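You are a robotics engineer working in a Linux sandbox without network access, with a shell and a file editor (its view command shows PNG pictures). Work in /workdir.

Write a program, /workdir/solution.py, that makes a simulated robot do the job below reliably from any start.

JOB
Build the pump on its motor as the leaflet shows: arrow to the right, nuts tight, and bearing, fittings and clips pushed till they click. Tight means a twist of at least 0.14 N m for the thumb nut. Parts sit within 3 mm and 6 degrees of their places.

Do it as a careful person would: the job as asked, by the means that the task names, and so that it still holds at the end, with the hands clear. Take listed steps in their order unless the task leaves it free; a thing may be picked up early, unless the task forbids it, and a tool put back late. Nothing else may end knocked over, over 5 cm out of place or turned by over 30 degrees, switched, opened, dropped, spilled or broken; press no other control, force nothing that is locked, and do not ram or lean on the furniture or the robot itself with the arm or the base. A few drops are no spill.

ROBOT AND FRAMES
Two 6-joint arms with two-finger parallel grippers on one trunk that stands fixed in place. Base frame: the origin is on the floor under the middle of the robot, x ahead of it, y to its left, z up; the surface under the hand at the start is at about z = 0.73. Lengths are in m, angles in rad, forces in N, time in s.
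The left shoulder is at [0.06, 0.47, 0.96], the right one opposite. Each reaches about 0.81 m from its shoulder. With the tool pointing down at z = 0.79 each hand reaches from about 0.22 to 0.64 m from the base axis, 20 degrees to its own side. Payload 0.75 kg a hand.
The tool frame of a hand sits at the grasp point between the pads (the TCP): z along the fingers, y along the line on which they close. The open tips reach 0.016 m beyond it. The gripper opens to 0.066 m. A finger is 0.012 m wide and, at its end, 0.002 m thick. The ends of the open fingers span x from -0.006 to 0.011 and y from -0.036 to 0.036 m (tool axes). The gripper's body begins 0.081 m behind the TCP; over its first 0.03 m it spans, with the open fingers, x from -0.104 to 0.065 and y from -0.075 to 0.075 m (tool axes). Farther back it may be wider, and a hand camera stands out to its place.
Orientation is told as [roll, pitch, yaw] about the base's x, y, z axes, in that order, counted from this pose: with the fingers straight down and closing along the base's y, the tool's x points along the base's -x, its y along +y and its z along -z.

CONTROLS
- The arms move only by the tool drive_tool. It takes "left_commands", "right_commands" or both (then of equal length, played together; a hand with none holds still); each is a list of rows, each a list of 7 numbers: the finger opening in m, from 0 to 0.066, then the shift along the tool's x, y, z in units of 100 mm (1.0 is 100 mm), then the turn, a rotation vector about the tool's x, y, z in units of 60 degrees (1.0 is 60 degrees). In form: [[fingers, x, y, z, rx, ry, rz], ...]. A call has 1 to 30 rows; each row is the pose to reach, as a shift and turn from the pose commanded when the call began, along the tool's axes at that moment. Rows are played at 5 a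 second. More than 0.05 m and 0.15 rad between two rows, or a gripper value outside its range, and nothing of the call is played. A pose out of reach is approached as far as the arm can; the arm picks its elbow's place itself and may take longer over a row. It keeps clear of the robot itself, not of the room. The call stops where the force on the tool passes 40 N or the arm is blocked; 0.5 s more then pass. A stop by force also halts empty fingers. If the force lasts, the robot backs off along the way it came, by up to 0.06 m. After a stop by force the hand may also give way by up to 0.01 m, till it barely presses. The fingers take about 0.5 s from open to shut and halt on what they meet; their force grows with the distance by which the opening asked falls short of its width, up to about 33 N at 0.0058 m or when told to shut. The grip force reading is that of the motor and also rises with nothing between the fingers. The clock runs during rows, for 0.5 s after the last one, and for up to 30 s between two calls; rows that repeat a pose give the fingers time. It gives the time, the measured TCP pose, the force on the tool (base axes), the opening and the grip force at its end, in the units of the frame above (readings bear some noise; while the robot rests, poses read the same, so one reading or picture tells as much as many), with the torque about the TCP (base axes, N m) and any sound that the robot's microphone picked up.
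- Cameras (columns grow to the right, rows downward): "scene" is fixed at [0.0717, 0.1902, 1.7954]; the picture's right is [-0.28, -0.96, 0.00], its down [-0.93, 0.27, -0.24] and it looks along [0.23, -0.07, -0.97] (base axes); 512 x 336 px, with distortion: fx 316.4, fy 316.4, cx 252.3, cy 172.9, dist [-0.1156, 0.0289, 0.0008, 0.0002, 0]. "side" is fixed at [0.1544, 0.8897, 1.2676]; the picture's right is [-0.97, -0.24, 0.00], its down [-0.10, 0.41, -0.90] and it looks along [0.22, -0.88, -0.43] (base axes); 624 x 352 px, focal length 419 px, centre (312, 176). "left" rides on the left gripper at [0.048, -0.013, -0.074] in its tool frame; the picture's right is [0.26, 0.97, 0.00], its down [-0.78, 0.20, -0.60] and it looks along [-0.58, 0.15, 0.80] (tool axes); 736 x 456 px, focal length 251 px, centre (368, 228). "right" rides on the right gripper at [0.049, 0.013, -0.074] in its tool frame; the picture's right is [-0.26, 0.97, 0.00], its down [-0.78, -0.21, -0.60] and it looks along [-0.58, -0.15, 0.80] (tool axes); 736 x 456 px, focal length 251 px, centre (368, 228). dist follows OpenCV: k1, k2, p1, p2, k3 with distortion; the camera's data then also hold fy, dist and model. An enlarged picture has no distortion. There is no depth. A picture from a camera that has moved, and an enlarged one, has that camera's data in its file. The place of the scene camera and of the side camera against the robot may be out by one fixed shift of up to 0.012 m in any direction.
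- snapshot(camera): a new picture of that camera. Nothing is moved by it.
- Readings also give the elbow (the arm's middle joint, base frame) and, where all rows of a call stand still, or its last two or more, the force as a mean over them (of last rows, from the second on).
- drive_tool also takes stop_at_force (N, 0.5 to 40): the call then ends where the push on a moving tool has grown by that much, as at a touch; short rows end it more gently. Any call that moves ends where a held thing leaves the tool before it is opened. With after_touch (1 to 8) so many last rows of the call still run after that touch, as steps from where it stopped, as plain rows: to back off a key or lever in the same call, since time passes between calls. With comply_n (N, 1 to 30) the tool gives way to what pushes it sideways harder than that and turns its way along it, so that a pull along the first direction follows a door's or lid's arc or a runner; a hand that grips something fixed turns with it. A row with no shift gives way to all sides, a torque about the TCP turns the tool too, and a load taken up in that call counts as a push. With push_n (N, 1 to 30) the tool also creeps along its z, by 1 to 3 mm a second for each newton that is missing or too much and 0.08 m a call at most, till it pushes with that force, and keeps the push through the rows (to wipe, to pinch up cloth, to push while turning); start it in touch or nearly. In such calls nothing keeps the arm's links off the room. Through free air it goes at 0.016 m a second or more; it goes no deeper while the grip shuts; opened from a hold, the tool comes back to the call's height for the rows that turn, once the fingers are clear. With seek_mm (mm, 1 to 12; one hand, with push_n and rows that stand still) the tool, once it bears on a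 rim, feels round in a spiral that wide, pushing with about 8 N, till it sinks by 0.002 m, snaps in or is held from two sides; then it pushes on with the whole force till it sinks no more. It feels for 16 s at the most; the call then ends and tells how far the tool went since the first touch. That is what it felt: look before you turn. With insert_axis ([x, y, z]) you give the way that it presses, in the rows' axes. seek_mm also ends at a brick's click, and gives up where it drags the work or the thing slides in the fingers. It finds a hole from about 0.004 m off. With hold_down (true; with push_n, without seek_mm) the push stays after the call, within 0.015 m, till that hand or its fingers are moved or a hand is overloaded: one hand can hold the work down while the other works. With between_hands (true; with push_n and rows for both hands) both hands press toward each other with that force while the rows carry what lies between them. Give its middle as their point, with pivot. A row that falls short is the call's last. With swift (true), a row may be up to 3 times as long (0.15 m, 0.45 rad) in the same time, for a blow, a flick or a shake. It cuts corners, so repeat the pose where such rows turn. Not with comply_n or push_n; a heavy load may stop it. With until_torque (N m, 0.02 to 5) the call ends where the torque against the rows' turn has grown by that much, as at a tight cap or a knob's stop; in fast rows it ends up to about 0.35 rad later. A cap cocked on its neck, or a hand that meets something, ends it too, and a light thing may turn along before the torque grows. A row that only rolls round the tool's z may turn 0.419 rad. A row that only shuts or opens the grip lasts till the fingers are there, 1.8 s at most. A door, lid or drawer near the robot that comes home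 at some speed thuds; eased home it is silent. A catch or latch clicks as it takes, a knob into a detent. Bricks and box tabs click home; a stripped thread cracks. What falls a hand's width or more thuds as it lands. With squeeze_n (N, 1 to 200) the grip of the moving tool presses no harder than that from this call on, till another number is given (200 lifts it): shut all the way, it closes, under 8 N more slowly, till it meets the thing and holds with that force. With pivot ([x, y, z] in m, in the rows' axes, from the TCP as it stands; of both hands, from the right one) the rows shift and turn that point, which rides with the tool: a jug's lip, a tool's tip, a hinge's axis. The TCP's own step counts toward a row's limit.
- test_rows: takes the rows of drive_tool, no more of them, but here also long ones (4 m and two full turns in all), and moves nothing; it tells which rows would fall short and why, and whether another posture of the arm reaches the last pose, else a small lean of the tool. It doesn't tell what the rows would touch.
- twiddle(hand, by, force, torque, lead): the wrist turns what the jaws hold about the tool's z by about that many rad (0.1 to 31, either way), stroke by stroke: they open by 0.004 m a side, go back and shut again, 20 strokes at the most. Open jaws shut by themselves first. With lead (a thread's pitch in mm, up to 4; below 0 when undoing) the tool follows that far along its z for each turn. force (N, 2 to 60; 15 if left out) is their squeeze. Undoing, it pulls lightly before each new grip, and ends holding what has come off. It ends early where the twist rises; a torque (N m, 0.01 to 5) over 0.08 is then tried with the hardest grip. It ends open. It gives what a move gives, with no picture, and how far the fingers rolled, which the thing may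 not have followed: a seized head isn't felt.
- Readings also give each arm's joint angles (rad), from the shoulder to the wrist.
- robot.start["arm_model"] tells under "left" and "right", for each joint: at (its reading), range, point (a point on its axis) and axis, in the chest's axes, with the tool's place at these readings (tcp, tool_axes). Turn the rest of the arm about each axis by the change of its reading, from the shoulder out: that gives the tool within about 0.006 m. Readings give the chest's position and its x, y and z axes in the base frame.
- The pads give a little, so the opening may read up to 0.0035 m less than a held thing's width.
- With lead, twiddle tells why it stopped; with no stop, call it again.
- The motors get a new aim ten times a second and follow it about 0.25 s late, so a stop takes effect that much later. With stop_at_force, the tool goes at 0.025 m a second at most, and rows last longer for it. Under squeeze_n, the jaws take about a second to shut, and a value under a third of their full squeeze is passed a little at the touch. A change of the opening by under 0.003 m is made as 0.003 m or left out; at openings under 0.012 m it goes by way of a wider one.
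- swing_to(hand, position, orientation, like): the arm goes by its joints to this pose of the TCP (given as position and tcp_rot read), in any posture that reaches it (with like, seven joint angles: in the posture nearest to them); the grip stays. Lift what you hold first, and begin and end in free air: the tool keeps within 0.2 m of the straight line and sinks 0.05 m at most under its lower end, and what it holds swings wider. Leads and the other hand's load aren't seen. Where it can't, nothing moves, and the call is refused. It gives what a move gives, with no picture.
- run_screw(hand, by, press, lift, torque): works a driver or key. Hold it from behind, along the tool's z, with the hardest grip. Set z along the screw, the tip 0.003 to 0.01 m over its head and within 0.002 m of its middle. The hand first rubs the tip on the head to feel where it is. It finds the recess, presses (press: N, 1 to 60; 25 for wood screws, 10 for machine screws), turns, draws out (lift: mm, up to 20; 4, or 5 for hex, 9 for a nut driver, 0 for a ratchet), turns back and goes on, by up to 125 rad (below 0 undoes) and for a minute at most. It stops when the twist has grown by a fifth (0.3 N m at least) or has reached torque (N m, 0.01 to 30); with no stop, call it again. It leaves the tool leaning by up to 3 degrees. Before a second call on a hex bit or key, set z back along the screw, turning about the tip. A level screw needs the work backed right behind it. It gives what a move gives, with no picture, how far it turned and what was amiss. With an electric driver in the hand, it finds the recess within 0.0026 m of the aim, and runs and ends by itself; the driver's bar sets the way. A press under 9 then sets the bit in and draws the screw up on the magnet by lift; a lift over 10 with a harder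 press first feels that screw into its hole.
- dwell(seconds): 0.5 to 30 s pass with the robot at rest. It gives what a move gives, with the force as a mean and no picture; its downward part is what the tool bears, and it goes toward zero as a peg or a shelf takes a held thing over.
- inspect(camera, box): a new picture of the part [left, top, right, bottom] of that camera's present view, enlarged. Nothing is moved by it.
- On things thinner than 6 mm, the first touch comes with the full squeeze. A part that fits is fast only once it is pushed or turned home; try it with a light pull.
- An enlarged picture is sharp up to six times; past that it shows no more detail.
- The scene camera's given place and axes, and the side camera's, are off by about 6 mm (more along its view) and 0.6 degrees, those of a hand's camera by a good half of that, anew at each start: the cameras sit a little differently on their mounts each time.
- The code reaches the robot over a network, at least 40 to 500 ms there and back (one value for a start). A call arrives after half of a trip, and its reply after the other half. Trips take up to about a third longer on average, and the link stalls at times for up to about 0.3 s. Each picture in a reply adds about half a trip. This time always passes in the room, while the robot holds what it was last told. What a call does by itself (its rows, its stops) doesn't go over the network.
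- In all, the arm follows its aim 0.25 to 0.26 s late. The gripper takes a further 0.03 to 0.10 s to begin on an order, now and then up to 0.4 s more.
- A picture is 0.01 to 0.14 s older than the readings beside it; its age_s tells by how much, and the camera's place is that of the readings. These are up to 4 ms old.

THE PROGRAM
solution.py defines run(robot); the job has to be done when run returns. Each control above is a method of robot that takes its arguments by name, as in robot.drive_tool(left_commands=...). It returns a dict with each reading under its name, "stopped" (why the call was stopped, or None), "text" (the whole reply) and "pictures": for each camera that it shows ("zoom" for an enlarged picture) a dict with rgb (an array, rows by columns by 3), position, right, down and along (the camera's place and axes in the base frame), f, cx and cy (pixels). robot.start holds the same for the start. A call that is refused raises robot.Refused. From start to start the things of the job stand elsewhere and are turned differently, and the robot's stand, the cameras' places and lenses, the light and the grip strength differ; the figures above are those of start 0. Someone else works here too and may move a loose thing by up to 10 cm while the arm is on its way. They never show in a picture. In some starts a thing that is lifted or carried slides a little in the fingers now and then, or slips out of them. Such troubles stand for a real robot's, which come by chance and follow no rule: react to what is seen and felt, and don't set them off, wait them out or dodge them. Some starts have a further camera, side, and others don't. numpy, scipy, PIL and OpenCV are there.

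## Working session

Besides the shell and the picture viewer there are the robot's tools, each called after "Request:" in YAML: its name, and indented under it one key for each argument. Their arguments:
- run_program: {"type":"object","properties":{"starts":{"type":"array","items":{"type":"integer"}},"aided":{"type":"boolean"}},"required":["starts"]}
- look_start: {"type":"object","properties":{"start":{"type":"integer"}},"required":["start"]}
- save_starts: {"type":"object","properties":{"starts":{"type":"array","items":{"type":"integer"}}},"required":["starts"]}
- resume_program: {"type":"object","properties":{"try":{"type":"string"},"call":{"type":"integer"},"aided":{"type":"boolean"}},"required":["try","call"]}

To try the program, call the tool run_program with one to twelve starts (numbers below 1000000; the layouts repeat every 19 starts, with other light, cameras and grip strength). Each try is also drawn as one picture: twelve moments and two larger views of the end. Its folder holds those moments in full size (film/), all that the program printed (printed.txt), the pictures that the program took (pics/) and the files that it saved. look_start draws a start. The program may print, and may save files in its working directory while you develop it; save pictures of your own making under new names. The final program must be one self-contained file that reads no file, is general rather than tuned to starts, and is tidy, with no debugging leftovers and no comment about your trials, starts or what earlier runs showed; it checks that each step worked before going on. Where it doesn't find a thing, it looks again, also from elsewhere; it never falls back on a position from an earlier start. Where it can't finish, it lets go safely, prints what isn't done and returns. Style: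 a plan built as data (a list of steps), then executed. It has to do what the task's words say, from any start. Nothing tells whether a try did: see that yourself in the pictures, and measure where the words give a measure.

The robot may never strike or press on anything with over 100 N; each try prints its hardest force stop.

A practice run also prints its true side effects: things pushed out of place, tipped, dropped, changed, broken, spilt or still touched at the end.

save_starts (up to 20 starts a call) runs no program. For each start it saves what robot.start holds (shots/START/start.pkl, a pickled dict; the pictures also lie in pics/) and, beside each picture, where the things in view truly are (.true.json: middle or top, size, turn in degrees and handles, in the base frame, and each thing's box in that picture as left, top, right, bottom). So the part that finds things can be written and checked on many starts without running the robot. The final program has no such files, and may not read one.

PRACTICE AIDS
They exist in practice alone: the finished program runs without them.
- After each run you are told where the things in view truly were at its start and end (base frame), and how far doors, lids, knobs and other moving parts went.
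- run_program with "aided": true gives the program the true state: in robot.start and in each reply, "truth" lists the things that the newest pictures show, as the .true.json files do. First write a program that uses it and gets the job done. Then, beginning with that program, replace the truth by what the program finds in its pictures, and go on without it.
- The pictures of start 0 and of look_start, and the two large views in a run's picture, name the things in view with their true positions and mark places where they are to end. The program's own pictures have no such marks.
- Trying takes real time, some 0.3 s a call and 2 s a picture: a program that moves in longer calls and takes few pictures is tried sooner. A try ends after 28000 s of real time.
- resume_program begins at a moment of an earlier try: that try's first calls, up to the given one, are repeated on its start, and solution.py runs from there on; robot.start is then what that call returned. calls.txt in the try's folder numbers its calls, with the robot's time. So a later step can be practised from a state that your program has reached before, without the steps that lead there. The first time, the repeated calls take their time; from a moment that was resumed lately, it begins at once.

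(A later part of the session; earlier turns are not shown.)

```bash
cd /workdir; cat src/l_join.py src/m_screw.py
```

```text
# ---------------------------------------------------------------- joining parts

CHECK_LOOKS = [(0, 0.6, 0.17), (0.7, 0.5, 0.17), (-0.7, 0.5, 0.17)]
PUSHES = (7, 12, 16, 20, 24, 28, 32)


class Step:
    """A part of the pump: how it is joined, its seat on its parent, over what length it slides in and with what
    play (all in mm), and by how many degrees it may be turned in its seat."""

    def __init__(self, name, kind, joint, parent, seat, entry, play, axes=None, turned=(0,)):
        self.name, self.kind, self.joint, self.parent = name, kind, joint, parent
        self.seats = [frame(axes, np.multiply(seat, MM)) @ turn(angle * DEG * Z) for angle in turned]
        self.entry, self.play = entry * MM, play * MM


class Joint:
    """The work on a part that is laid into its seat. Poses are in the motor's frame; every part goes in against
    its own z."""

    short = 0.0

    def __init__(self, shop, step):
        self.shop, self.eyes, self.step, self.kind = shop, shop.eyes, step, step.kind
        self.places = (self.eyes.built[step.parent].pose if step.parent else np.eye(4)) @ np.array(step.seats)
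        self.seat = self.place = self.places[0]
        self.lead = max(step.entry + 0.015, (STUD_TOP + 0.01 - self.seat[2, 3]) * self.seat[2, 2])
        self.arm, self.inside = None, False

    def world(self, distance=0.0, aside=(0, 0)):
        """The part's pose so far before its seat, in the base frame."""
        return self.shop.errors.motor() @ self.seat @ shift(*aside, distance)

    def tool(self, distance, aside=(0, 0)):
        return self.world(distance, aside) @ inv(self.arm.held.pose)

    def miss(self):
        """The step from the seat to the held part, in the seat's axes."""
        return gap(self.kind.twin(inv(self.world()) @ self.arm.tool() @ self.arm.held.pose, np.eye(4)), np.eye(4))

    def look(self):
        """Sees the held part and the pump in one picture; gives the miss."""
        arm = self.arm
        view = self.eyes.pump_top(arm, self.kind, inv(self.shop.errors.motor()) @ arm.tool() @ arm.held.pose)
        if not self.eyes.see_load(arm, view) and not self.inside:
            raise Setback(f"the {self.step.name} can't be made out in the fingers")
        self.eyes.see_pump(arm, view, guide=self.step.parent)
        log("   J", (self.miss() * KK).round(1), "F", arm.force.round(), tr(self.shop, self.kind.name.split()[-1], .83))
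        return self.miss()

    def work(self):
        """Goes through the step, from wherever it has got to."""
        if not self.inside:
            self.bring()
            self.enter()
        if self.arm.held:
            self.drive()
            self.release()
        self.finish()

    def recover(self):
        arm = self.shop.holder()
        if arm and self.inside:
            if arm.opening < 0.6 * arm.held.width:
                self.release()
        else:
            self.shop.regain()
            if arm and arm is self.arm and arm.held and norm(self.miss()[:3]) < self.lead - 0.005:
                arm.glide(self.tool(self.lead), 0.005, free=False)

    def fetch(self):
        self.arm, pose = self.shop.fetch(self.kind, self.places @ shift(z=self.short), self.world()[:3, 2] * self.lead)
        self.place = min(self.places, key=lambda place: norm(gap(self.kind.twin(place, pose), pose)[3:]))
        self.seat = self.kind.twin(self.place, pose)

    def bring(self):
        """Takes the part to where its way in begins, turned as suits the hand."""
        self.fetch()
        self.shop.go(self.arm, self.tool(self.lead))
        for _ in range(4):
            if norm(self.look()[:2]) < 0.003:
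                return
            self.arm.glide(self.tool(self.lead))
        raise Setback(f"the {self.step.name} can't be held over its place")

    def line_up(self, aside):
        for _ in range(4):
            self.arm.friction.doubt()
            self.arm.glide(self.tool(self.step.entry + 0.005, aside), 0.006)
            miss = self.look()
            if norm(miss[:2] - aside) < 1.3 * self.step.play and norm(miss[3:]) < self.step.play / self.kind.radius:
                return

    def enter(self, depth=0.003):
        """Tries the part in its seat's mouth, against the last miss and a little to one side, till it goes in."""
        step, trim = self.step, np.zeros(2)
        for aside in [np.zeros(2)] * 3 + list(circle(1.2 * step.play, 5)[[0, 2, 4, 1, 3]]):
            self.line_up(aside)
            for beyond in (0.002, 0.005):
                self.arm.glide(self.tool(step.entry - depth - beyond, aside + trim), 0.003, free=False)
                miss = self.look()
                if miss[2] < step.entry - depth:
                    self.inside = True
                    return
            self.sound(miss[2] - step.entry)
            trim = np.clip(trim + 0.6 * (aside - miss[:2]), -0.003, 0.003)
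        raise Setback(f"the {step.name} doesn't go in")

    def sound(self, height):
        """The part stands on the seat's rim, which tells how far from the camera it truly is."""
        arm, held = self.arm, self.arm.held
        ray = unit(held.pose[:3, 3] - arm.camera[:3, 3])
        slope = ray @ held.pose[:3, 2]
        if abs(height) < 0.0025:
            held.pose = held.anchor = moved(held.pose, -0.7 * height * slope / (slope ** 2 + 0.1) * ray)

    def lean(self, force):
        """Pushes on the held part, with the hand as it has to stand for the seat."""
        arm = self.arm
        stopped = arm.press(-force * self.world()[:3, 2], (arm.tool() @ arm.held.pose)[:3, 3], self.tool(self.miss()[2]))
        bends(arm)
        return stopped

    def drive(self):
        """Slides the part on to its seat."""
        if self.miss()[2] > 0.02:
            self.arm.glide(self.tool(0.011), 0.006, free=False)
            self.look()
        self.arm.glide(self.tool(-0.001), 0.003, free=False)
        for force in (3, 6):
            if self.look()[2] < 0.0015:
                break
            self.lean(force)

    def release(self):
        arm = self.arm
        arm.ease()
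        self.shop.let_go(arm)
        self.eyes.list_part(self.step.name, Thing(self.kind, self.place))
        arm.glide(raised(arm.tool(), 0.03))

    def check(self):
        """Lists the part where it is seen, from elsewhere if need be; gives its distance from the seat."""
        name = self.step.name
        for look in (None, *CHECK_LOOKS):
            if look:
                self.shop.look_at(self.arm, self.world()[:3, 3], *look)
            seen = self.eyes.see_built(self.arm, name, self.step.parent)
            if seen is not None:
                miss = gap(inv(self.place) @ seen, np.eye(4))
                log("   CHECK", name, miss * KK)
                step = (*np.clip(miss[:2], -0.0008, 0.0008), miss[2] * (miss[2] > 0.0015), 0, 0, miss[5])
                self.eyes.list_part(name, Thing(self.kind, self.place @ moved(np.eye(4), step)))
                return miss[2]
        self.eyes.list_part(name, None)
        self.inside = False
        raise Setback(f"the {name} isn't seen in its place")

    def push(self, forces, done=lambda: False):
        """Pushes the part on with the fingertips, harder and harder."""
        shop, motor = self.shop, self.shop.errors.motor
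        choice = Place(shop.bench, shop.arms, self.kind, [motor() @ self.eyes.built[self.step.name].pose],
                       0.02 * self.world()[:3, 2], PICK_PLAY, grasps=self.kind.pushes).choice()
        if choice is None:
            raise Setback(f"no hand can push the {self.step.name}")
        arm, grasp, pose = choice[0], choice[1], inv(motor()) @ choice[2]
        self.arm = arm
        log("   PUSH", arm.side, grasp.lean / DEG, grasp.width)

        def tool(distance):
            return motor() @ pose @ shift(z=distance) @ inv(grasp.pose)

        def look():
            self.eyes.see_pump(arm, self.eyes.pump_top(arm, self.kind, pose), guide=self.step.parent)
            return apply(inv(motor() @ pose) @ arm.tool(), grasp.tip) - apply(inv(grasp.pose), grasp.tip)
        arm.grip(grasp.width + PICK_PLAY)
        shop.go(arm, tool(self.lead))
        miss = look()
        for distance in (0.003, 0.001, 0.001, 0.001):
            arm.friction.doubt()
            arm.glide(tool(distance), 0.006)
            miss = look()
            log("   tip", miss * 1000)
            if norm(miss[:2]) < 0.0012 and miss[2] < 0.004:
                break
        arm.grip(grasp.width)
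        arm.glide(tool(-0.005), 0.002, free=False)
        miss = look()
        for force in forces:
            arm.press(-force * self.world()[:3, 2], apply(arm.tool(), grasp.tip), tool(miss[2]))
            log("   read", (apply(inv(motor() @ pose) @ arm.tool(), grasp.tip) - apply(inv(grasp.pose), grasp.tip)) * 1000)
            if done() or arm.reply["stopped"]:
                break
            miss = look()
            log("   pushed", force, arm.force, miss * 1000); bends(arm)
            if norm(miss[:2]) > 0.005:
                break
        arm.ease()
        arm.grip(grasp.width + PICK_PLAY)
        arm.glide(tool(0.025))

    def finish(self):
        if self.check() > 0.002:
            self.push((4, 8))
            if self.check() > 0.0025:
                raise Setback(f"the {self.step.name} stands proud of its seat")


class Draping(Joint):
    """The fingertips reach below the soft sheet, so it is let go a little above its seat."""

    short = 0.005

    def drive(self):
        for _ in range(3):
            hold = self.arm.held.pose
            short = max(0.007 - apply(inv(hold), TIP)[2] + 0.005 * abs(hold[0, 2]), 0) + 0.002
            self.arm.glide(self.tool(short), 0.005, free=False)
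            if self.look()[2] < short + 0.002:
                break


class Clicking(Joint):
    """A part that is pushed till it is heard to click."""

    clicks = np.inf

    def heard(self):
        return sum(arm.clicks for arm in self.shop.arms)

    def clicked(self):
        return self.heard() > self.clicks

    def enter(self, depth=0.003):
        self.clicks = self.heard()
        super().enter(depth)

    def drive(self):
        """Leans harder and harder on the part, till it clicks or the fingers slide on it."""
        arm = self.arm
        arm.glide(self.tool(-0.001), 0.003, free=False)
        limit = arm.tool()[:3, 3] @ self.world()[:3, 2] - max(self.look()[2], 0) - 0.006
        for force in PUSHES:
            if self.clicked() or self.lean(force) or self.clicked() or arm.tool()[:3, 3] @ self.world()[:3, 2] < limit:
                break
            self.look()

    def finish(self):
        self.check()
        if not self.clicked():
            self.push(PUSHES, self.clicked)
            self.check()
        if not self.clicked():
            raise Setback(f"the {self.step.name} doesn't click")
# ---------------------------------------------------------------- turning a nut

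STROKE_STEP = 7 * DEG
STROKE_HOLDS = [Grasp(KNURL, lean * DEG).pose for lean in (0, 6, 12, 18, 24, 30, 36)]
STROKE_OPENING = 0.03
PITCH, TURNS = 0.0008, 6.0
TIGHT, WRIST_FRICTION = 0.14, 0.025


class Turning(Joint):
    """The work on a thumb nut: strokes about its stud, which the hand makes at a lean where it must."""

    turns = 0.0

    def height(self):
        return PITCH * max(TURNS - self.turns, 0)

    def at(self, hold, angles, sunk=0.0):
        """The tool's poses for a hold on the nut, so far clockwise."""
        return self.world(self.height() - sunk) @ np.array([turn(-angle * Z) for angle in angles]) @ inv(hold)

    def sweep(self, arm, hold):
        """The angles of the longest stroke that the arm can make with this hold."""
        angles, obstacles = np.arange(-2 * np.pi, 2 * np.pi, STROKE_STEP), self.shop.bench.obstacles()
        tools = self.at(hold, angles)
        free = (discomfort(arm, tools) < 2.2) & (arm.linkage.slack(tools) > 0.012)
        free[1:] &= np.abs(np.diff(arm.posture_for(tools), axis=0)).max(axis=1) < 3 * STROKE_STEP
        free[free] = [self.shop.bench.clearance(arm, tool, STROKE_OPENING, obstacles) > 0.002 for tool in tools[free]]
        runs = [list(run) for good, run in itertools.groupby(range(len(angles)), free.__getitem__) if good]
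        return angles[max(runs, key=len, default=[])]

    def swing(self, hold, angles):
        """Turns the hand through the angles; it bears down on the nut till the thread must have taken."""
        tools = self.at(hold, angles, 0.003 * (self.turns < 1))
        self.turns += len(angles) * STROKE_STEP / (2 * np.pi)
        stopped = self.arm.follow(self.arm.posture_for(tools), free=False, settle=0)
        log("   twist", round(self.turns, 2), round(self.twist(), 3), self.arm.force, tr(self.shop)[-4:])
        return stopped

    def twist(self):
        """The torque with which the nut holds back the hand, from the wrist's last joint."""
        arm, axis = self.arm, self.arm.tool()[:3, 2]
        return arm.torque @ axis / (self.world()[:3, 2] @ axis) - WRIST_FRICTION

    def fetch(self):
        super().fetch()
        self.turns = 0.0
        angles = self.sweep(self.arm, self.arm.held.pose)
        if len(angles) < 4:
            self.shop.set_aside(self.arm)
            raise Setback(f"the {self.step.name} can't be turned in this grasp")
        self.seat = self.seat @ turn(-angles[1] * Z)

    def drive(self):
        """Starts the nut on its thread."""
        hold = self.arm.held.pose
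        angles = self.sweep(self.arm, hold)
        angles = angles[(angles > 0) & (angles.min(initial=1) < 4 * STROKE_STEP)]
        if not len(angles) or self.swing(hold, angles):
            self.inside = False
            raise Setback(f"the {self.step.name} can't be turned on its stud")

    def take(self, hold, angle):
        """Shuts the fingers on the nut where a stroke begins."""
        arm = self.arm
        self.eyes.list_part(self.step.name, Thing(self.kind, self.place @ shift(z=self.height())))
        for _ in range(4):
            self.eyes.see_pump(arm, self.eyes.pump_top(arm, self.kind, self.place))
            tool = self.at(hold, [angle])[0]
            if norm(gap(arm.tool(), tool)[:3]) < 0.0022:
                break
            arm.friction.doubt()
            arm.glide(tool)
        arm.grip(0)
        if arm.opening < 0.015:
            raise Setback(f"the fingers don't find the {self.step.name}")

    def stroke(self, hold, angles):
        """One stroke and the way back; gives the twists that were read once the nut held back."""
        arm, done, twists = self.arm, 1, []
        self.take(hold, angles[0])
        while done < len(angles) and len(twists) < 3:
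            part = angles[done:done + (2 if twists else 12 if self.turns < TURNS - 0.6 else 4)]
            done += len(part)
            if self.swing(hold, part):
                break
            if twists or self.twist() > 0.1:
                twists.append(self.twist())
        arm.grip(STROKE_OPENING)
        if arm.follow(arm.posture_for(self.at(hold, angles[:done][::-1])), settle=1):
            raise Setback(f"the hand was stopped beside the {self.step.name}")
        return twists

    def finish(self):
        """Turns the nut till two strokes have read the twist that is asked for, and one stroke more."""
        self.arm, hold, angles = max(((arm, hold, self.sweep(arm, hold)) for arm in self.shop.arms for hold in STROKE_HOLDS),
                                     key=lambda way: len(way[2]) * abs(way[1][2, 2]))
        log("   STROKES", self.arm.side, np.arccos(-hold[2, 2]) / DEG, len(angles))
        if len(angles) < 5:
            raise Setback(f"no hand can turn the {self.step.name}")
        self.arm.grip(STROKE_OPENING)
        self.shop.go(self.arm, raised(self.at(hold, angles[:1])[0], 0.025))
        twists, limit = [], max(self.turns, TURNS) + 2.5
        while sum(twist >= TIGHT for twist in twists[:-1]) < 2:
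            if self.turns > limit:
                raise Setback(f"the {self.step.name} doesn't get tight")
            twists.append(max(self.stroke(hold, angles), default=0))
        self.arm.glide(raised(self.arm.tool(), 0.025))
        log("   TIGHT", np.round(twists, 3), self.turns)
        if self.check() > 0.003:
            raise Setback(f"the {self.step.name} stands proud of the cover")
```

```bash
cd /workdir; cat src/e_models.py src/f_kin.py src/f_parts.py
```

```text
# ---------------------------------------------------------------- the gripper, the motor and the parts

TIP = np.array([2.4, 0.0, 16.0]) * MM
WIDEST = 0.066
STUDS, STUD_TOP = corners(22), 0.1667
BORES = circle(16, 4)


def box(x0, x1, y0, y1):
    return [(x0, y0), (x1, y0), (x1, y1), (x0, y1)]


def finger(side):
    """One shut finger in the tool's frame: a wedge with a window, on its carriage."""
    def spot(x, z, outer=False):
        return x, side * (min(2.1 + 0.43 * (16 - z), 25) if outer else 0.14 + 0.1 * (16 - z)), z
    tip, root = [(-2.7, 16), (7.4, 16)], [(-18.1, -28), (15.8, -28)]
    shape = Shape().line(spot(*tip[0]), spot(*tip[1])).line(spot(*tip[1], True), spot(*root[1], True))
    for a, b in [*zip(tip, root), ((1.1, -1.9), (-8.0, -28)), ((1.1, -1.9), (6.3, -28))]:
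        shape.line(spot(*a), spot(*b))
    heel = [(-18.1, -28), (16, -29), (26, -36), (30, -45), (27, -53), (-24, -46), (-22, -55)]
    for outline in (tip + root, heel, box(-19, 20, -76, -50)):
        shape.solid([spot(*corner, outer) for corner in outline for outer in (False, True)])
    return shape


FINGERS = {side: finger(side) for side in (-1, 1)}
PALM = (Shape().block(box(-21, 22, -75, 75), -106, -74).block(box(-35, 35, -38, 38), -235, -100)
        .block(box(-106, -30, -28, 28), -140, -92).block(box(22, 67, -27, 27), -112, -62))


def fingers(opening):
    return Shape().add(FINGERS[-1], shift(y=-opening / 2)).add(FINGERS[1], shift(y=opening / 2))


def motor_shape():
    shape = Shape().drum(38, 8, 38, 32).drum(29.5, 32, 29.5, 85, rims=(True, False)).slab(29, 5, 85, 90)
    shape.drum(4, 90, 4, 100.2, rims=(False, True)).ring(3.2, 101)
    for stud in STUDS:
        shape.drum(2.3, 90, 2.3, 164.4, stud, rims=(False, False)).ball(2.3, (*stud, 164.4))
    for screw in box(-45, 45, -52, 52):
        shape.ring(4.5, 9, screw)
    return shape


def plate_shape(low, high, rings=()):
    shape = Shape().slab(29, 5.1, low, high)
    for radius, centres in [(3.1, STUDS), *rings]:
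        for centre in centres:
            shape.ring(radius, high, centre)
    return shape


def bearing_shape():
    shape = Shape().drum(14.5, 0, 14.5, 13.5).drum(14.5, 13.5, 13.8, 14, rims=(False, False))
    for radius in (13.2, 10.2, 8.95, 4.2):
        shape.ring(radius, 14)
    return shape


def cartridge_shape():
    shape = Shape().drum(4.5, 0, 6, 1.5, rims=(True, False)).drum(6, 1.5, 6, 16.4)
    return shape.drum(6, 16.4, 5.4, 17, rims=(False, False)).drum(4.7, 17, 3.9, 18)


def cover_shape():
    arrow = [(19.2, 0), (3.7, 9.3), (3.7, 3.2), (-17.5, 3.2), (-17.5, -3.2), (3.7, -3.2), (3.7, -9.3)]
    shape = plate_shape(0, 30).loop(arrow, 30)
    port = Shape().drum(9, 29, 9, 37, rims=(True, False)).drum(11.5, 37, 11.5, 40).ring(6.6, 40)
    for side in (-1, 1):
        shape.add(port, frame(rot(side * 90 * DEG * Y), (0, 0, 15 * MM)))
    return shape


def nut_shape():
    return Shape().drum(7, 0, 7, 5).drum(10, 5, 10, 14).ring(2.84, 14)


def fitting_shape():
    shape = Shape().drum(4.7, 0, 6.2, 1.5).drum(6.2, 1.5, 6.2, 10, rims=(False, True))
    shape.ring(6.3, 3.9).ring(6.3, 5.8).drum(11.1, 10, 11.1, 13).drum(9, 13, 9, 18)
    shape.prism(circle(13.86, 6, phase=30 * DEG), 18, 30).drum(6.1, 30, 6.1, 37)
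    return shape.drum(6.9, 37, 6, 44).drum(6.9, 44, 6, 51).drum(6.4, 51, 4.9, 54)


def clip_shape():
    flat = Shape().prism(box(-14, 14, 21.6, 34), -6.5, 6.5)
    for low, high in ((3.6, 6.5), (-6.5, -3.6)):
        flat.prism(box(-14, 14, 18, 21.6), low, high)
        for s in (-1, 1):
            flat.prism([(14 * s, 0), (14 * s, 18), (9.6 * s, 18), (9.6 * s, 2.8), (11.6 * s, 0)], low, high)
    return Shape().add(flat, turn(90 * DEG * X))


def holder_shape():
    shape = Shape().prism(corners(52), 0, 6)
    for nest in corners(26):
        shape.drum(9, 6, 9, 10, nest).ring(6.6, 10, nest)
    return shape


MOTOR_BODY, MOTOR_PLATE = motor_shape(), Shape().prism(box(-55, 55, -62, 62), 0, 8)
MOTOR = Shape().add(MOTOR_BODY).add(MOTOR_PLATE)
MOTOR_CLOUD = MOTOR.cloud(0.003)
LEAFLET_HALF, LEAFLET_SLOPE = 0.212, np.array([0.5, 0.0, 0.866])
LEAFLET = Shape().solid([(x, y, z) for x, z in ((0, 0), (152, 263), (170, 0)) for y in (-212, 212)])
BASE_PLATE = Shape().block(box(-300, 178, -602, 602), 778, 838)
# ---------------------------------------------------------------- arm geometry

JOINTS = [0, 1, 3, 4, 5, 6]
FINGERS_DOWN = np.diag([-1.0, 1.0, -1.0])


class Linkage:
    """Waist, shoulder, elbow and a spherical wrist, from the robot's own account of them."""

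    def __init__(self, model, chest):
        self.zero, self.limits, points, axes = (np.array(model[key], float)[JOINTS]
                                                for key in ("at", "range", "point", "axis"))
        self.points, self.axes = points + chest, unit(axes)
        tool_axes = Rotation.from_matrix(np.transpose(model["tool_axes"])).as_matrix()
        self.tool = frame(tool_axes, np.add(model["tcp"], chest))
        straight_wrist = self.zero * (1, 1, 1, 0, 0, 0)
        self.tool, self.points, self.axes = self.forward(straight_wrist)
        self.zero = straight_wrist
        self.shoulder = self.points[1]
        self.upper, self.fore = self.points[2] - self.shoulder, self.points[4] - self.points[2]
        self.length = norm(self.upper) + norm(self.fore)
        self.wrist_in_tool = apply(inv(self.tool), self.points[4])

    def forward(self, angles):
        """The tool's pose, and a point and the direction of each joint's axis."""
        chain, points, axes = np.eye(4), [], []
        for point, axis, angle in zip(self.points, self.axes, angles - self.zero):
            points.append(apply(chain, point))
            axes.append(chain[:3, :3] @ axis)
            spin = rot(axis * angle)
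            chain = chain @ frame(spin, point - spin @ point)
        return chain @ self.tool, np.array(points), np.array(axes)

    def jacobian(self, angles):
        tool, points, axes = self.forward(angles)
        return np.hstack([np.cross(axes, tool[:3, 3] - points), axes]).T

    def slack(self, poses):
        """How much farther the wrist could go from the shoulder."""
        wrist = poses[..., :3, :3] @ self.wrist_in_tool + poses[..., :3, 3]
        return self.length - np.linalg.norm(wrist - self.shoulder, axis=-1)

    def solve(self, poses):
        """Joint angles for each pose, with the elbow up; not a number where it is out of reach."""
        def about(axis, a, b):
            return np.arctan2(np.cross(a, b) @ axis, (a * b).sum(axis=-1) - (a @ axis) * (b @ axis))

        def spin(axis, angle):
            cross, angle = cross_matrix(axis), np.asarray(angle)[..., None, None]
            return np.eye(3) + np.sin(angle) * cross + (1 - np.cos(angle)) * (cross @ cross)
        reach = poses[..., :3, :3] @ self.wrist_in_tool + poses[..., :3, 3] - self.shoulder
        cosine = ((reach ** 2).sum(axis=-1) - self.upper @ self.upper - self.fore @ self.fore) / (
            2 * norm(self.upper) * norm(self.fore))
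        waist_axis, pitch_axis, elbow_axis, roll_axis, bend_axis, spin_axis = self.axes
        elbow = np.arccos(np.where(np.abs(cosine) < 1, cosine, np.nan)) - about(elbow_axis, self.upper, self.fore)
        waist = about(waist_axis, self.upper + self.fore, reach)
        pitch = about(pitch_axis, self.upper + spin(elbow_axis, elbow) @ self.fore,
                      (spin(waist_axis, -waist) @ reach[..., None])[..., 0])
        arm = spin(waist_axis, waist) @ spin(pitch_axis, pitch) @ spin(elbow_axis, elbow)
        basis = np.column_stack([roll_axis, bend_axis, np.cross(roll_axis, bend_axis)])
        rest = basis.T @ np.swapaxes(arm, -1, -2) @ poses[..., :3, :3] @ self.tool[:3, :3].T @ basis
        wrist = (np.arctan2(rest[..., 1, 0], -rest[..., 2, 0]), np.arccos(np.clip(rest[..., 0, 0], -1, 1)),
                 np.arctan2(rest[..., 0, 1], rest[..., 0, 2]) * np.sign(spin_axis @ roll_axis))
        return self.zero + np.stack([waist, pitch, elbow, *wrist], axis=-1)
# ---------------------------------------------------------------- kinds of things

ROUND = 24


def spins(count):
    return np.array([turn(2 * np.pi * k / count * Z) for k in range(count)])


def hoop(radius, z, count=16):
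    return np.column_stack([circle(radius, count), np.full(count, z)]) * MM


class Mark:
    """A patch of colour that tells a thing from itself turned round, and the mix of channels that shows it."""

    def __init__(self, marked, plain, mix, reverse):
        self.patches, self.mix, self.reverse = (marked, plain), mix, reverse

    def evidence(self, shape, pose, view, blockers):
        eye, tones = view.pose[:3, 3], []
        for patch, share in zip(self.patches, (0.5, 0.2)):
            points = apply(pose, patch[~shape.hides(patch, apply(inv(pose), eye), -0.06 * MM)])
            points = points[~blockers.hides(points, eye, 0.8 * MM) & view.holds(view.project(points)[0])]
            if len(points) < 3:
                return 0.0
            tones.append(np.quantile(np.log(view.colours(points) + 6) @ self.mix, share))
        return tones[0] - tones[1] - 0.5


WINGS = np.array([(x, s * y, 30) for x, y in ((5, 4.5), (5, 6.5), (7, 5), (9, 4.6)) for s in (-1, 1)]) * MM
ARROW = Mark(WINGS, WINGS * (-1, 1, 1), (0, 3, 0), turn(np.pi * Z))
BLACK_END = Mark(np.vstack([hoop(2.5, 18), hoop(4.3, 17.5)]),
                 np.vstack([hoop(6, 5), hoop(6, 12), hoop(5.4, 17)]), (-1.6, 1.6, 0), shift(z=0.018) @ turn(np.pi * X))


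class Kind:
    """A model with its tints against the wood, its symmetry about z, the sides that it may lie on, and the
    pinches by which it is held and pushed."""

    def __init__(self, name, shape, tints, folds, downs, pinches=(), pushes=(), mass=0.01, squash=None, mark=None):
        self.name, self.shape, self.tints, self.folds = name, shape, np.reshape(tints, (-1, 2)), folds
        self.mass, self.squash, self.mark = mass, squash, mark
        self.vertices, self.cloud = shape.vertices(), shape.cloud(0.003)
        self.middle = (self.vertices.min(axis=0) + self.vertices.max(axis=0)) / 2
        self.radius = np.linalg.norm(self.vertices - self.middle, axis=1).max()
        self.rests = [self.rest(down) for down in downs]
        self.grasps = [Grasp(pinch, lean, way) for pinch in pinches for lean in np.arange(-180, 180, 7.5) * DEG
                       for way in ((1, -1) if folds % 2 or pinch.line[2] else (1,))]
        self.pushes = [Grasp(pinch, lean, push=True) for pinch in pushes for lean in np.arange(-60, 61, 7.5) * DEG]

    def rest(self, down):
        """The pose on a level surface through the origin, with that side down and the middle over it."""
        pose = frame(align(down, -Z))
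        return moved(pose, -np.append(apply(pose, self.middle)[:2], apply(pose, self.vertices)[:, 2].min()))

    def yaws(self, rest):
        """The distinct ways to turn the resting thing about the vertical."""
        count = 24 // self.folds if abs(rest[2, 2]) > 0.9 else 24
        return spins(24)[:count]

    def settled(self, pose, ground):
        """The resting pose nearest to this one, on a surface of that height."""
        rest = max(self.rests, key=lambda rest: self.likeness(rest, pose))
        twin = max(spins(self.folds), key=lambda twin: (rest @ twin)[2, :3] @ pose[2, :3])
        level = frame(align(pose[:3, :3] @ (rest @ twin)[2, :3], Z) @ pose[:3, :3])
        return moved(level, np.append((apply(pose, self.middle) - apply(level, self.middle))[:2], ground + rest[2, 3]))

    def twin(self, pose, like):
        """The pose, turned within the kind's symmetry to be as near as can be to another."""
        relative = pose[:3, :3].T @ like[:3, :3]
        angle = np.arctan2(relative[1, 0] - relative[0, 1], relative[0, 0] + relative[1, 1])
        pitch = 2 * np.pi / self.folds
        return pose @ turn((angle if self.folds == ROUND else round(angle / pitch) * pitch) * Z)

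    def likeness(self, rest, pose):
        return ((rest @ spins(self.folds))[:, 2, :3] @ pose[2, :3]).max()

    def is_reversed(self, pose, view, blockers):
        if not self.mark:
            return False
        own, other = (self.mark.evidence(self.shape, p, view, blockers) for p in (pose, pose @ self.mark.reverse))
        log("   mark", self.name, round(own, 2), round(other, 2))
        return other > own + 0.2

    def resembles(self, tint):
        return any(norm(tint - own) < 0.2 + 0.35 * norm(own) for own in self.tints)


class Pinch:
    """Where the fingertips go on a part, their closing line and their opening (in mm), what that costs, and how
    much more if the part is to be seated so."""

    def __init__(self, point, line, width, cost=0.0, clumsy=0.0):
        self.point, self.line, self.width = np.multiply(point, MM), unit(line), width * MM
        self.cost, self.clumsy = cost, clumsy


class Grasp:
    """A pinch at a lean: the part's pose in the tool's frame."""

    def __init__(self, pinch, lean, way=1, push=False):
        self.tip = TIP + push * np.sign(lean) * 0.005 * X
        axes = align(Y, way * pinch.line) @ rot(-lean * Y) @ FINGERS_DOWN
        self.pose = inv(frame(axes, pinch.point - axes @ self.tip))
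        self.width, self.cost, self.clumsy, self.lean = pinch.width, pinch.cost + 3 * push * lean ** 2, pinch.clumsy, lean


class Thing:
    """A thing and its pose: in the base frame on the table, in the motor's frame on the pump, and in the
    tool's frame, with its width between the fingers, in a hand."""

    def __init__(self, kind, pose, width=None):
        self.kind, self.pose, self.width, self.cost = kind, pose, width, 0
        self.anchor = None

    def middle(self):
        return apply(self.pose, self.kind.middle)


GREY, BRASS = (-0.16, 0.23), (0.08, -0.42)
BEARING = Kind("bearing", bearing_shape(), [(0.03, 0.06), (0.15, -0.12)], ROUND, [-Z],
               [Pinch(5 * Z, X, 29), Pinch(7 * Z, X, 29, 0.2)], [Pinch(17 * Z, X, 12)], mass=0.04)
HOUSING = Kind("bearing housing", plate_shape(0, 22, [(17.2, [(0, 0)])]), GREY, 4, [-Z], [Pinch(9 * Z, X, 58)],
               [Pinch(25 * Z, X, 44)], mass=0.08)
DIAPHRAGM = Kind("diaphragm", plate_shape(7, 11, [(6.56, BORES), (8.63, BORES)]).drum(10, 0, 10, 7), (0.17, -0.34),
                 4, [-Z], [Pinch(6 * Z, X, 58)], [Pinch(14 * Z, X + Y, 10)], squash=0.0015)
VALVE_PLATE = Kind("valve plate", plate_shape(0, 12, [(6.32, BORES)]), GREY, 4, [-Z],
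                   [Pinch(4.5 * Z, X, 58), Pinch(6.5 * Z, X, 58, 0.2)], [Pinch(15 * Z, X + Y, 10)], mass=0.04)
CARTRIDGE = Kind("cartridge", cartridge_shape(), (0.45, 0.05), ROUND, [-Z, X], [Pinch(12 * Z, X, 12)],
                 [Pinch(21 * Z, X, 2)], mark=BLACK_END)
COVER = Kind("cover", cover_shape(), GREY, 1, [-Z],
             [Pinch(14 * Z, Y, 58), Pinch((0, 17, 20), X, 58, 3), Pinch((0, -17, 20), X, 58, 3)],
             [Pinch(33 * Z, X, 10), Pinch(33 * Z, Y, 10)], mass=0.08, mark=ARROW)
KNURL = Pinch(7.5 * Z, X, 20)
NUT = Kind("thumb nut", nut_shape(), BRASS, ROUND, [-Z], [KNURL], mass=0.02)
FITTING = Kind("fitting", fitting_shape(), GREY, 6, [X], [Pinch(24 * Z, X, 24)], [Pinch(33 * Z, X, 12)])
CLIP = Kind("clip", clip_shape(), (-0.64, 0.77), 2, [Y, -Z],
            [Pinch(27 * Z, X, 28, clumsy=6), Pinch(26 * Z, Y, 13), Pinch(29 * Z, Y, 13, 0.4),
             Pinch((11.5, 0, 17), Z, 34, 1.5, np.inf)], [Pinch(37 * Z, X, 17)])
HOLDER = Kind("holder", holder_shape(), (-0.33, 0.42), 4, [-Z])
KINDS = (BEARING, HOUSING, DIAPHRAGM, VALVE_PLATE, CARTRIDGE, COVER, NUT, FITTING, CLIP, HOLDER)
```

```bash
cd /workdir; cat src/h_sight.py src/i_bench.py
```

```text
# ---------------------------------------------------------------- seeing

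PARKED = {"left": (0.28, 0.47, 1.06), "right": (0.28, -0.47, 1.06)}
GOOD_FIT = 0.38


def leaning(yaw, lean):
    """The tool's axes when its camera's side, lowered by `lean`, faces away from the direction `yaw`."""
    return rot(yaw * Z) @ rot(-lean * Y) @ FINGERS_DOWN


def tilts(angle):
    return [np.zeros(3), *(s * angle * axis for axis in (X, Y, Z) for s in (-1, 1))]


class Eyes:
    """Fits the models to the hand cameras' pictures and keeps the arms' errors up to date."""

    def __init__(self, errors):
        self.errors, self.built = errors, {}
        self.rebuild()

    def rebuild(self):
        """Makes the pump's model anew from the motor and the parts that are on it."""
        self.tower = Shape().add(MOTOR_BODY)
        for part in self.built.values():
            self.tower.add(part.kind.shape, part.pose)
        self.pump = Shape().add(self.tower).add(MOTOR_PLATE)
        self.pump_cloud = np.vstack([MOTOR_CLOUD, *(apply(p.pose, p.kind.cloud) for p in self.built.values())])

    def blockers(self, arm, with_held=True):
        shape = fingers(arm.opening)
        if arm.held and with_held:
            shape.add(arm.held.kind.shape, arm.held.pose)
        return Shape().add(shape, arm.tool(), edges=False)

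    def find_fingers(self, arm):
        """Sets the camera's place against the fingers from a picture of them."""
        for width in (0.044, 0.036, 0.052):
            arm.grip(width)
            arm.grip(width)
            view = arm.look(apply(arm.tool(), [TIP - 0.012 * Z + s * width / 2 * Y for s in (-1, 1)]), 0.012)
            cov = spread((0.003, 0.003, 0.006), 0.4 * DEG, view.pose, -view.pose[:3, 3])
            guesses = [moved(np.eye(4), depth * view.pose[:3, 2]) for depth in (0, -0.005, 0.005, -0.01, 0.01)]
            fit = locate(fingers(arm.opening), [view], guesses, cov, 0.008, tries=6, prior=np.eye(4))
            note("fingers", fit)
            if fit.support > 0.45:
                arm.camera = inv(fit.pose) @ arm.camera
                return
        raise Setback(f"the {arm.side} camera doesn't show its fingers")

    def sight(self, arm, view, shape, prior, own_cov=None, guesses=None, reach=None, blockers=None):
        """The fit of a model near its prior pose. Without a covariance of its own it stands on the motor."""
        tool = arm.tool()
        view = view.placed(tool @ view.pose)
        slope = self.errors.slope(arm, prior[:3, 3], own_cov is None)
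        cov = slope @ self.errors.cov @ slope.T + spread(0.0003, 0.1 * DEG) + (0 if own_cov is None else own_cov)
        blockers = blockers or self.blockers(arm)
        reach = reach or 3 * np.sqrt(np.trace(cov[:3, :3]) / 3) + 0.001
        fit = locate(shape, [view], guesses or [prior], cov, reach, blockers, prior=prior)
        fit.good = fit.support > GOOD_FIT and fit.surprise < 6
        if fit.good:
            self.errors.update(slope, cov, gap(fit.pose, prior), fit.cov)
            fit.seen = arm.tool() @ inv(tool) @ fit.pose
        note("sight", fit)
        return fit

    def see_pump(self, arm, view=None, rough=False, blockers=None, guide=None):
        """Fits the pump, or only the part of it that is named as the guide."""
        motor, shape = self.errors.motor(), self.pump
        if guide:
            shape = Shape().add(shape, edges=False).add(self.built[guide].kind.shape, self.built[guide].pose)
        view = view or arm.look(apply(motor, shape.vertices()), 0.04 if rough else 0.008)
        guesses = [moved(motor, (0, 0, 0, *tilt)) for tilt in tilts(4 * DEG)] if rough else None
        return self.sight(arm, view, shape, motor, None, guesses, 0.05 if rough else None, blockers)

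    def pump_top(self, arm, kind, pose):
        """A picture of a part, whose pose is in the motor's frame, and of the pump beside it."""
        level = min(apply(pose, kind.vertices)[:, 2].min(), STUD_TOP - 0.012)
        plate = [(*np.multiply(c, MM), level + z) for c in corners(29) for z in (-0.012, 0.005)]
        return arm.look(apply(self.errors.motor(), np.vstack([plate, apply(pose, kind.vertices)])), 0.003)

    def list_part(self, name, part):
        """Puts a part into the pump's model, or with None takes it out."""
        self.built = {key: p for key, p in {**self.built, name: part}.items() if p}
        self.rebuild()

    def see_built(self, arm, name, guide=None):
        """Where a listed part lies in the motor's frame, if it is seen near its place."""
        part = self.built[name]
        kind, view = part.kind, self.pump_top(arm, part.kind, part.pose)
        self.list_part(name, None)
        self.see_pump(arm, view, False, self.blockers(arm).add(kind.shape, self.errors.motor() @ part.pose), guide)
        motor = self.errors.motor()
        cov = spread((0.001, 0.001, 0.003), 2 * DEG, motor @ part.pose)
        fit = self.sight(arm, view, kind.shape, motor @ part.pose, cov, blockers=self.blockers(arm).add(self.pump, motor))
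        self.list_part(name, part)
        return kind.twin(inv(self.errors.motor()) @ fit.seen, part.pose) if fit.good and fit.support > 0.48 else None

    def see_load(self, arm, view=None):
        """Finds how the held part sits in the fingers: it may have slid along its axis or swung between the pads.
        Tells whether it could be made out."""
        held = arm.held
        if arm.opening < 0.6 * held.width:
            raise Setback(f"the {held.kind.name} isn't in the fingers")
        view = view or arm.look(apply(arm.tool() @ held.pose, held.kind.vertices), 0.006)
        blockers = fingers(arm.opening).add(self.pump, inv(arm.tool()) @ self.errors.motor(), edges=False)
        fresh = held.anchor is None
        prior = held.pose if fresh else held.anchor
        for looseness, swings in ((1, [0]), (3, [0, -12, 12, -25, 25, -40, 40])):
            guesses = [shift(*TIP) @ turn(swing * DEG * Y) @ shift(*-TIP) @ held.pose for swing in swings]
            across = 0.0008 if fresh else 0.00025
            cov = looseness ** 2 * (spread((across, across, 0.001), 0, prior)
                                    + spread(0, DEG * np.array([0.8, 3.0, 0.8]), lever=prior[:3, 3] - TIP))
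            fit = locate(held.kind.shape, [view], guesses, cov, 0.003 * looseness, blockers, prior=prior)
            note("load", fit)
            if fit.support > GOOD_FIT:
                held.pose = fit.pose
                if fresh or fit.surprise * looseness > 3:
                    held.anchor = fit.pose
                return True
        return False

    def spot_motor(self, arm):
        """Searches a wide picture for the motor; tells where it seems to stand, or None."""
        view = arm.look()
        view = view.placed(arm.tool() @ view.pose)
        guesses = [shift(x, y, MOTOR_FOOT) for x in (0.35, 0.43, 0.51, 0.59) for y in np.arange(-0.32, 0.33, 0.08)]
        guesses = [g for g in guesses if view.holds(view.project(g[:3, 3] + 0.05 * Z)[0], 30)]
        cov = spread((0.06, 0.06, 0.02), 4 * DEG)
        fit = locate(MOTOR, [view], guesses, cov, 0.05, self.blockers(arm), tries=8, cell=2, reaches=(8, 5, 3))
        note("spot", fit)
        return fit.pose if fit.support > GOOD_FIT else None
# ---------------------------------------------------------------- what is on the table

CELL = 0.0015
PALM_MARGIN = 0.005
GRID = np.stack(np.meshgrid(np.arange(0.15, 0.82, CELL), np.arange(-0.72, 0.72, CELL), [TABLE + 0.008],
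                            indexing="ij"), axis=-1)[:, :, 0]


class Tints:
    """A wide picture's brightness and tint, each against that of the wooden table."""

    def __init__(self, view, blockers):
        self.view, self.blockers = view, blockers
        logs = np.log(cv2.GaussianBlur(view.rgb.astype(np.float32), (0, 0), 0.8) + 6)
        self.image = logs @ np.array([[0, 1, 0], [1, -1, 0], [0, -1, 1]], np.float32).T
        pixels, depth = view.project(GRID[::8, ::8].reshape(-1, 3))
        table = sample(self.image, pixels[None])[0][view.holds(pixels) & (depth > 0.05)]
        table = table[table[:, 0] > np.quantile(table[:, 0], 0.9) - 0.9]
        warmth = table[:, 1] - table[:, 2]
        self.wood = np.median(table[warmth > np.quantile(warmth, 0.85) - 0.15], axis=0)
        self.image -= self.wood

    def at(self, points):
        """The tints at the points (rows by columns), how unlike wood they are, and which are in the picture."""
        pixels, depth = self.view.project(points)
        tints = sample(self.image, pixels)
        return tints, np.hypot(tints[..., 1] / 0.1, tints[..., 2] / 0.15), self.view.holds(pixels) & (depth > 0.05)

    def hidden(self, points, blockers=None, grown=0.003):
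        return (blockers or self.blockers).hides(points, self.view.pose[:3, 3], grown)


class Bench:
    """The loose things and the obstacles, as they were last seen."""

    def __init__(self, eyes):
        self.eyes, self.things, self.nearest = eyes, [], 0.35
        self.furnish(Shape())

    def furnish(self, leaflet):
        self.furniture = Shape().add(BASE_PLATE).add(leaflet)
        self.furniture_cloud = self.furniture.cloud(0.012)

    def fixed(self):
        return Shape().add(self.eyes.pump, self.eyes.errors.motor(), edges=False).add(self.furniture)

    def obstacles(self, without=None):
        """Points on the pump and on the loose things."""
        return np.vstack([apply(self.eyes.errors.motor(), self.eyes.pump_cloud),
                          *(apply(t.pose, t.kind.cloud) for t in self.things if t is not without)])

    def clearance(self, arm, tool, opening, obstacles, load=None):
        """How far the hand, its load and the forearm stay from everything, less a margin for bulky things."""
        grip = fingers(opening)
        if load:
            grip.add(load.kind.shape, load.pose, edges=False)
        local, bulky = apply(inv(tool), obstacles), apply(inv(tool), self.furniture_cloud)
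        local = np.vstack([local[np.abs(local + 0.1 * Z).max(axis=1) < 0.2], bulky[np.abs(bulky).max(axis=1) < 0.26]])
        tips, palm = apply(tool, grip.vertices()), apply(tool, PALM.vertices())
        wrist = apply(tool, arm.linkage.wrist_in_tool)
        along, offsets = unit(arm.linkage.shoulder - wrist), obstacles[::3] - wrist
        offsets -= np.maximum(offsets @ along, 0)[:, None] * along
        return min(grip.clearance(local[np.abs(local).max(axis=1) < 0.11]), PALM.clearance(local) - PALM_MARGIN,
                   tips[:, 2].min() - TABLE + 0.003, palm[:, 2].min() - TABLE - PALM_MARGIN,
                   self.furniture.clearance(np.vstack([tips, palm])) - PALM_MARGIN,
                   np.linalg.norm(offsets, axis=1).min() - 0.045)

    def ground(self, point):
        """The height of what a thing at that place rests on."""
        if np.all(np.abs(apply(inv(self.eyes.errors.motor()), point)[:2]) < (0.055, 0.062)):
            return MOTOR_FOOT + 0.008
        holders = [t for t in self.things if t.kind is HOLDER and norm((t.middle() - point)[:2]) > 0.015]
        return TABLE + 0.0085 * any(np.abs(apply(inv(t.pose), point)[:2]).max() < 0.052 for t in holders)

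    def see(self, arm, thing, doubt=0.004):
        """Looks closely at a loose thing and corrects its pose."""
        kind = thing.kind
        view = arm.look(apply(thing.pose, kind.vertices), 0.004 + 2 * doubt)
        prior = kind.settled(thing.pose, self.ground(thing.middle()))
        blockers = self.eyes.blockers(arm).add(self.fixed())
        for height, tilt in ((0.0005, 0.3 * DEG), (0.005, 8 * DEG)):
            cov = spread((doubt, doubt, height), (tilt, tilt, 5 * DEG), lever=prior[:3, 3] - thing.middle())
            fit = self.eyes.sight(arm, view, kind.shape, prior, cov, blockers=blockers)
            if fit.good:
                reverse = kind.is_reversed(fit.pose, fit.traces[0].view, blockers)
                thing.pose = fit.seen @ kind.mark.reverse if reverse else fit.seen
                self.enter(thing)
                if reverse:
                    raise Setback(f"the {kind.name} lies the other way round")
                return
        self.things = [other for other in self.things if other is not thing]
        raise Setback(f"the {kind.name} isn't where it was")

    def glance(self, arm):
        view = arm.look()
        return Tints(view.placed(arm.tool() @ view.pose), self.eyes.blockers(arm).add(self.fixed()))

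    def find_leaflet(self, glances):
        """Places the leaflet where the pictures show paper inside its lower edges and none outside."""
        def rim(inset):
            half = LEAFLET_HALF - inset
            return np.array([y * Y + inset * LEAFLET_SLOPE for y in np.linspace(-half, half, 16)]
                            + [s * half * Y + d * LEAFLET_SLOPE for s in (-1, 1) for d in np.linspace(0.01, 0.12, 8)])
        centre, step = np.array([*self.eyes.errors.motor()[:2, 3] + (0.21, 0), 0]), np.array([0.012, 0.02, 4 * DEG])
        papers, signs = [], np.repeat([1, -1], 32)
        for glance in glances:
            rows, columns = np.mgrid[:glance.view.size[1]:2, :glance.view.size[0]:2]
            rays = glance.view.rays(np.column_stack([columns.ravel(), rows.ravel()]))
            hidden = glance.hidden(glance.view.pose[:3, 3] + 0.3 * unit(rays)).reshape(rows.shape)
            tints = glance.image[::2, ::2]
            paper = np.clip(1.5 - np.linalg.norm(tints[..., 1:] - GREY, axis=2) / 0.12, -1, 1)
            papers.append((np.minimum(paper, np.clip(3 * tints[..., 0] + 1, -1, 1)) * ~hidden).astype(np.float32))
        for span, inset in ((9, 0.009), (5, 0.003)):
            points = np.vstack([rim(inset), rim(-inset)])
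            places = centre + step * np.array(list(itertools.product(range(-span, span + 1), repeat=3)))
            poses = [frame(rot(yaw * Z), (x, y, TABLE)) for x, y, yaw in places]
            world, scores = np.array([apply(pose, points) for pose in poses]), 0
            for glance, paper in zip(glances, papers):
                pixels, depth = glance.view.project(world)
                scores += (sample(paper, pixels / 2) * (glance.view.holds(pixels) & (depth > 0.05))) @ signs
            centre, step = places[np.argmax(scores)], step / 4
        log("leaflet", centre * (1000, 1000, 57.3), scores.max())
        self.furnish(Shape().add(LEAFLET, poses[np.argmax(scores)]))

    def strike(self, glance):
        """Strikes out the things that are gone from a wide picture."""
        for thing in list(self.things):
            points = apply(thing.pose, thing.kind.cloud)[::3]
            _, odd, shown = (values[0] for values in glance.at(points[None]))
            shown &= ~glance.hidden(points)
            if shown.mean() > 0.7 and (odd[shown] > 0.45).mean() < 0.3:
                log("gone", thing.kind.name, thing.middle() * 1000)
                self.things.remove(thing)

    def unexplained(self, arm, glance, region):
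        """Where a wide picture shows something new: unlike wood, or on a grey plate unlike both wood and grey."""
        tints, odd, shown = glance.at(GRID)
        motor, grey = self.eyes.errors.motor(), HOLDER.tints[0]
        fixed = self.eyes.blockers(arm).add(self.eyes.tower, motor, edges=False)
        known, plates = Shape().add(self.furniture), Shape().add(MOTOR_PLATE, motor)
        for thing in self.things:
            (plates if thing.kind is HOLDER else known).add(thing.kind.shape, thing.pose, edges=False)
        share = np.clip(tints[..., 1:] @ grey / (grey @ grey), 0, 1.2)
        vivid = np.linalg.norm(tints[..., 1:] - share[..., None] * grey, axis=2) > 0.2
        marked = shown & (odd > 0.62) & region
        for shape, grown, masked in ((fixed, 0.003, True), (known, 0.007, True), (plates, 0.006, ~vivid)):
            asked = marked & masked
            marked[asked] = ~glance.hidden(GRID[asked], shape, grown)
        marked = cv2.morphologyEx(marked.astype(np.uint8), cv2.MORPH_CLOSE, np.ones((3, 3)))
        return cv2.morphologyEx(marked, cv2.MORPH_OPEN, np.ones((3, 3)))

    def scan(self, arm, around=None, radius=0.45):
        """Brings the list of things up to date from a wide picture."""
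        glance = self.glance(arm)
        self.strike(glance)
        around = glance.view.pose[:3, 3] if around is None else around
        tints, odd, _ = glance.at(GRID)
        marked = self.unexplained(arm, glance, np.linalg.norm(GRID[..., :2] - around[:2], axis=2) < radius + 0.1)
        keep_scan(glance, marked)
        count, labels, stats, _ = cv2.connectedComponentsWithStats(marked)
        for k in np.argsort(-stats[:, 4]):
            if k and stats[k, 4] * CELL ** 2 > 60e-6 and stats[k, 2:4].max() * CELL < 0.17:
                blob = labels == k
                place = GRID[blob].mean(axis=0)
                covered = any(norm((t.middle() - place)[:2]) < 0.6 * t.kind.radius for t in self.things
                              if t.kind is not HOLDER)
                if norm((place - around)[:2]) < radius and not covered:
                    tint = np.average(tints[blob][:, 1:], axis=0, weights=np.minimum(odd[blob], 3) ** 2)
                    self.identify(arm, glance.view, place, ConvexHull(GRID[blob][:, :2]).volume, tint)

    def identify(self, arm, wide, place, area, tint):
        """Fits the kinds of like tint and size to an enlarged picture of a patch, and lists the best."""
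        def cover(kind, rest):
            pixels = wide.project(apply(shift(*place[:2], ground) @ rest, kind.vertices))[0]
            return ConvexHull(wide.on_plane(pixels, GRID[0, 0, 2])[:, :2]).volume
        ground = self.ground(place)
        place = wide.on_plane(wide.project(place)[0], place[2] + ground - TABLE)
        options = [(kind, rest) for kind in KINDS for rest in kind.rests
                   if kind.resembles(tint) and 0.2 < area / cover(kind, rest) < 2.8]
        log("patch", place * 1000, round(area * 1e6), tint, [k.name for k, _ in options])
        if not options:
            return
        view = arm.look(place[None], 2 * max(kind.radius for kind, _ in options))
        view = view.placed(arm.tool() @ view.pose)
        blockers, fits = self.eyes.blockers(arm).add(self.fixed()), []
        for kind, rest in options:
            guesses = [shift(*place[:2], ground) @ yaw @ rest for yaw in kind.yaws(rest)]
            cov = spread((0.015, 0.015, 0.004), (1.5 * DEG, 1.5 * DEG, 15 * DEG))
            fit = locate(kind.shape, [view], guesses, cov, 0.006 + 0.4 * kind.radius, blockers, reaches=(12, 6, 3))
            whole = Trace(kind.shape, fit.pose, view, border=-400)
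            fit.kind, fit.merit = kind, fit.merit * min(1, 0.25 + fit.count / max(len(whole.points), 1))
            fits.append(fit)
        best = max(fits, key=lambda fit: fit.merit)
        log("    ", [(f.kind.name, round(f.merit, 2)) for f in fits])
        note(best.kind.name.replace(" ", "_"), best)
        if best.merit > 0.42:
            reverse = best.kind.is_reversed(best.pose, view, blockers)
            self.enter(Thing(best.kind, best.pose @ best.kind.mark.reverse if reverse else best.pose))

    def enter(self, thing):
        """Lists a thing in place of whatever was thought to lie just there."""
        def overlaps(other):
            apart = norm((other.middle() - thing.middle())[:2])
            stacked = (other.kind is HOLDER) != (thing.kind is HOLDER)
            return other is thing or apart < 0.5 * (other.kind.radius + thing.kind.radius) and not stacked
        self.things = [other for other in self.things if not overlaps(other)] + [thing]
```

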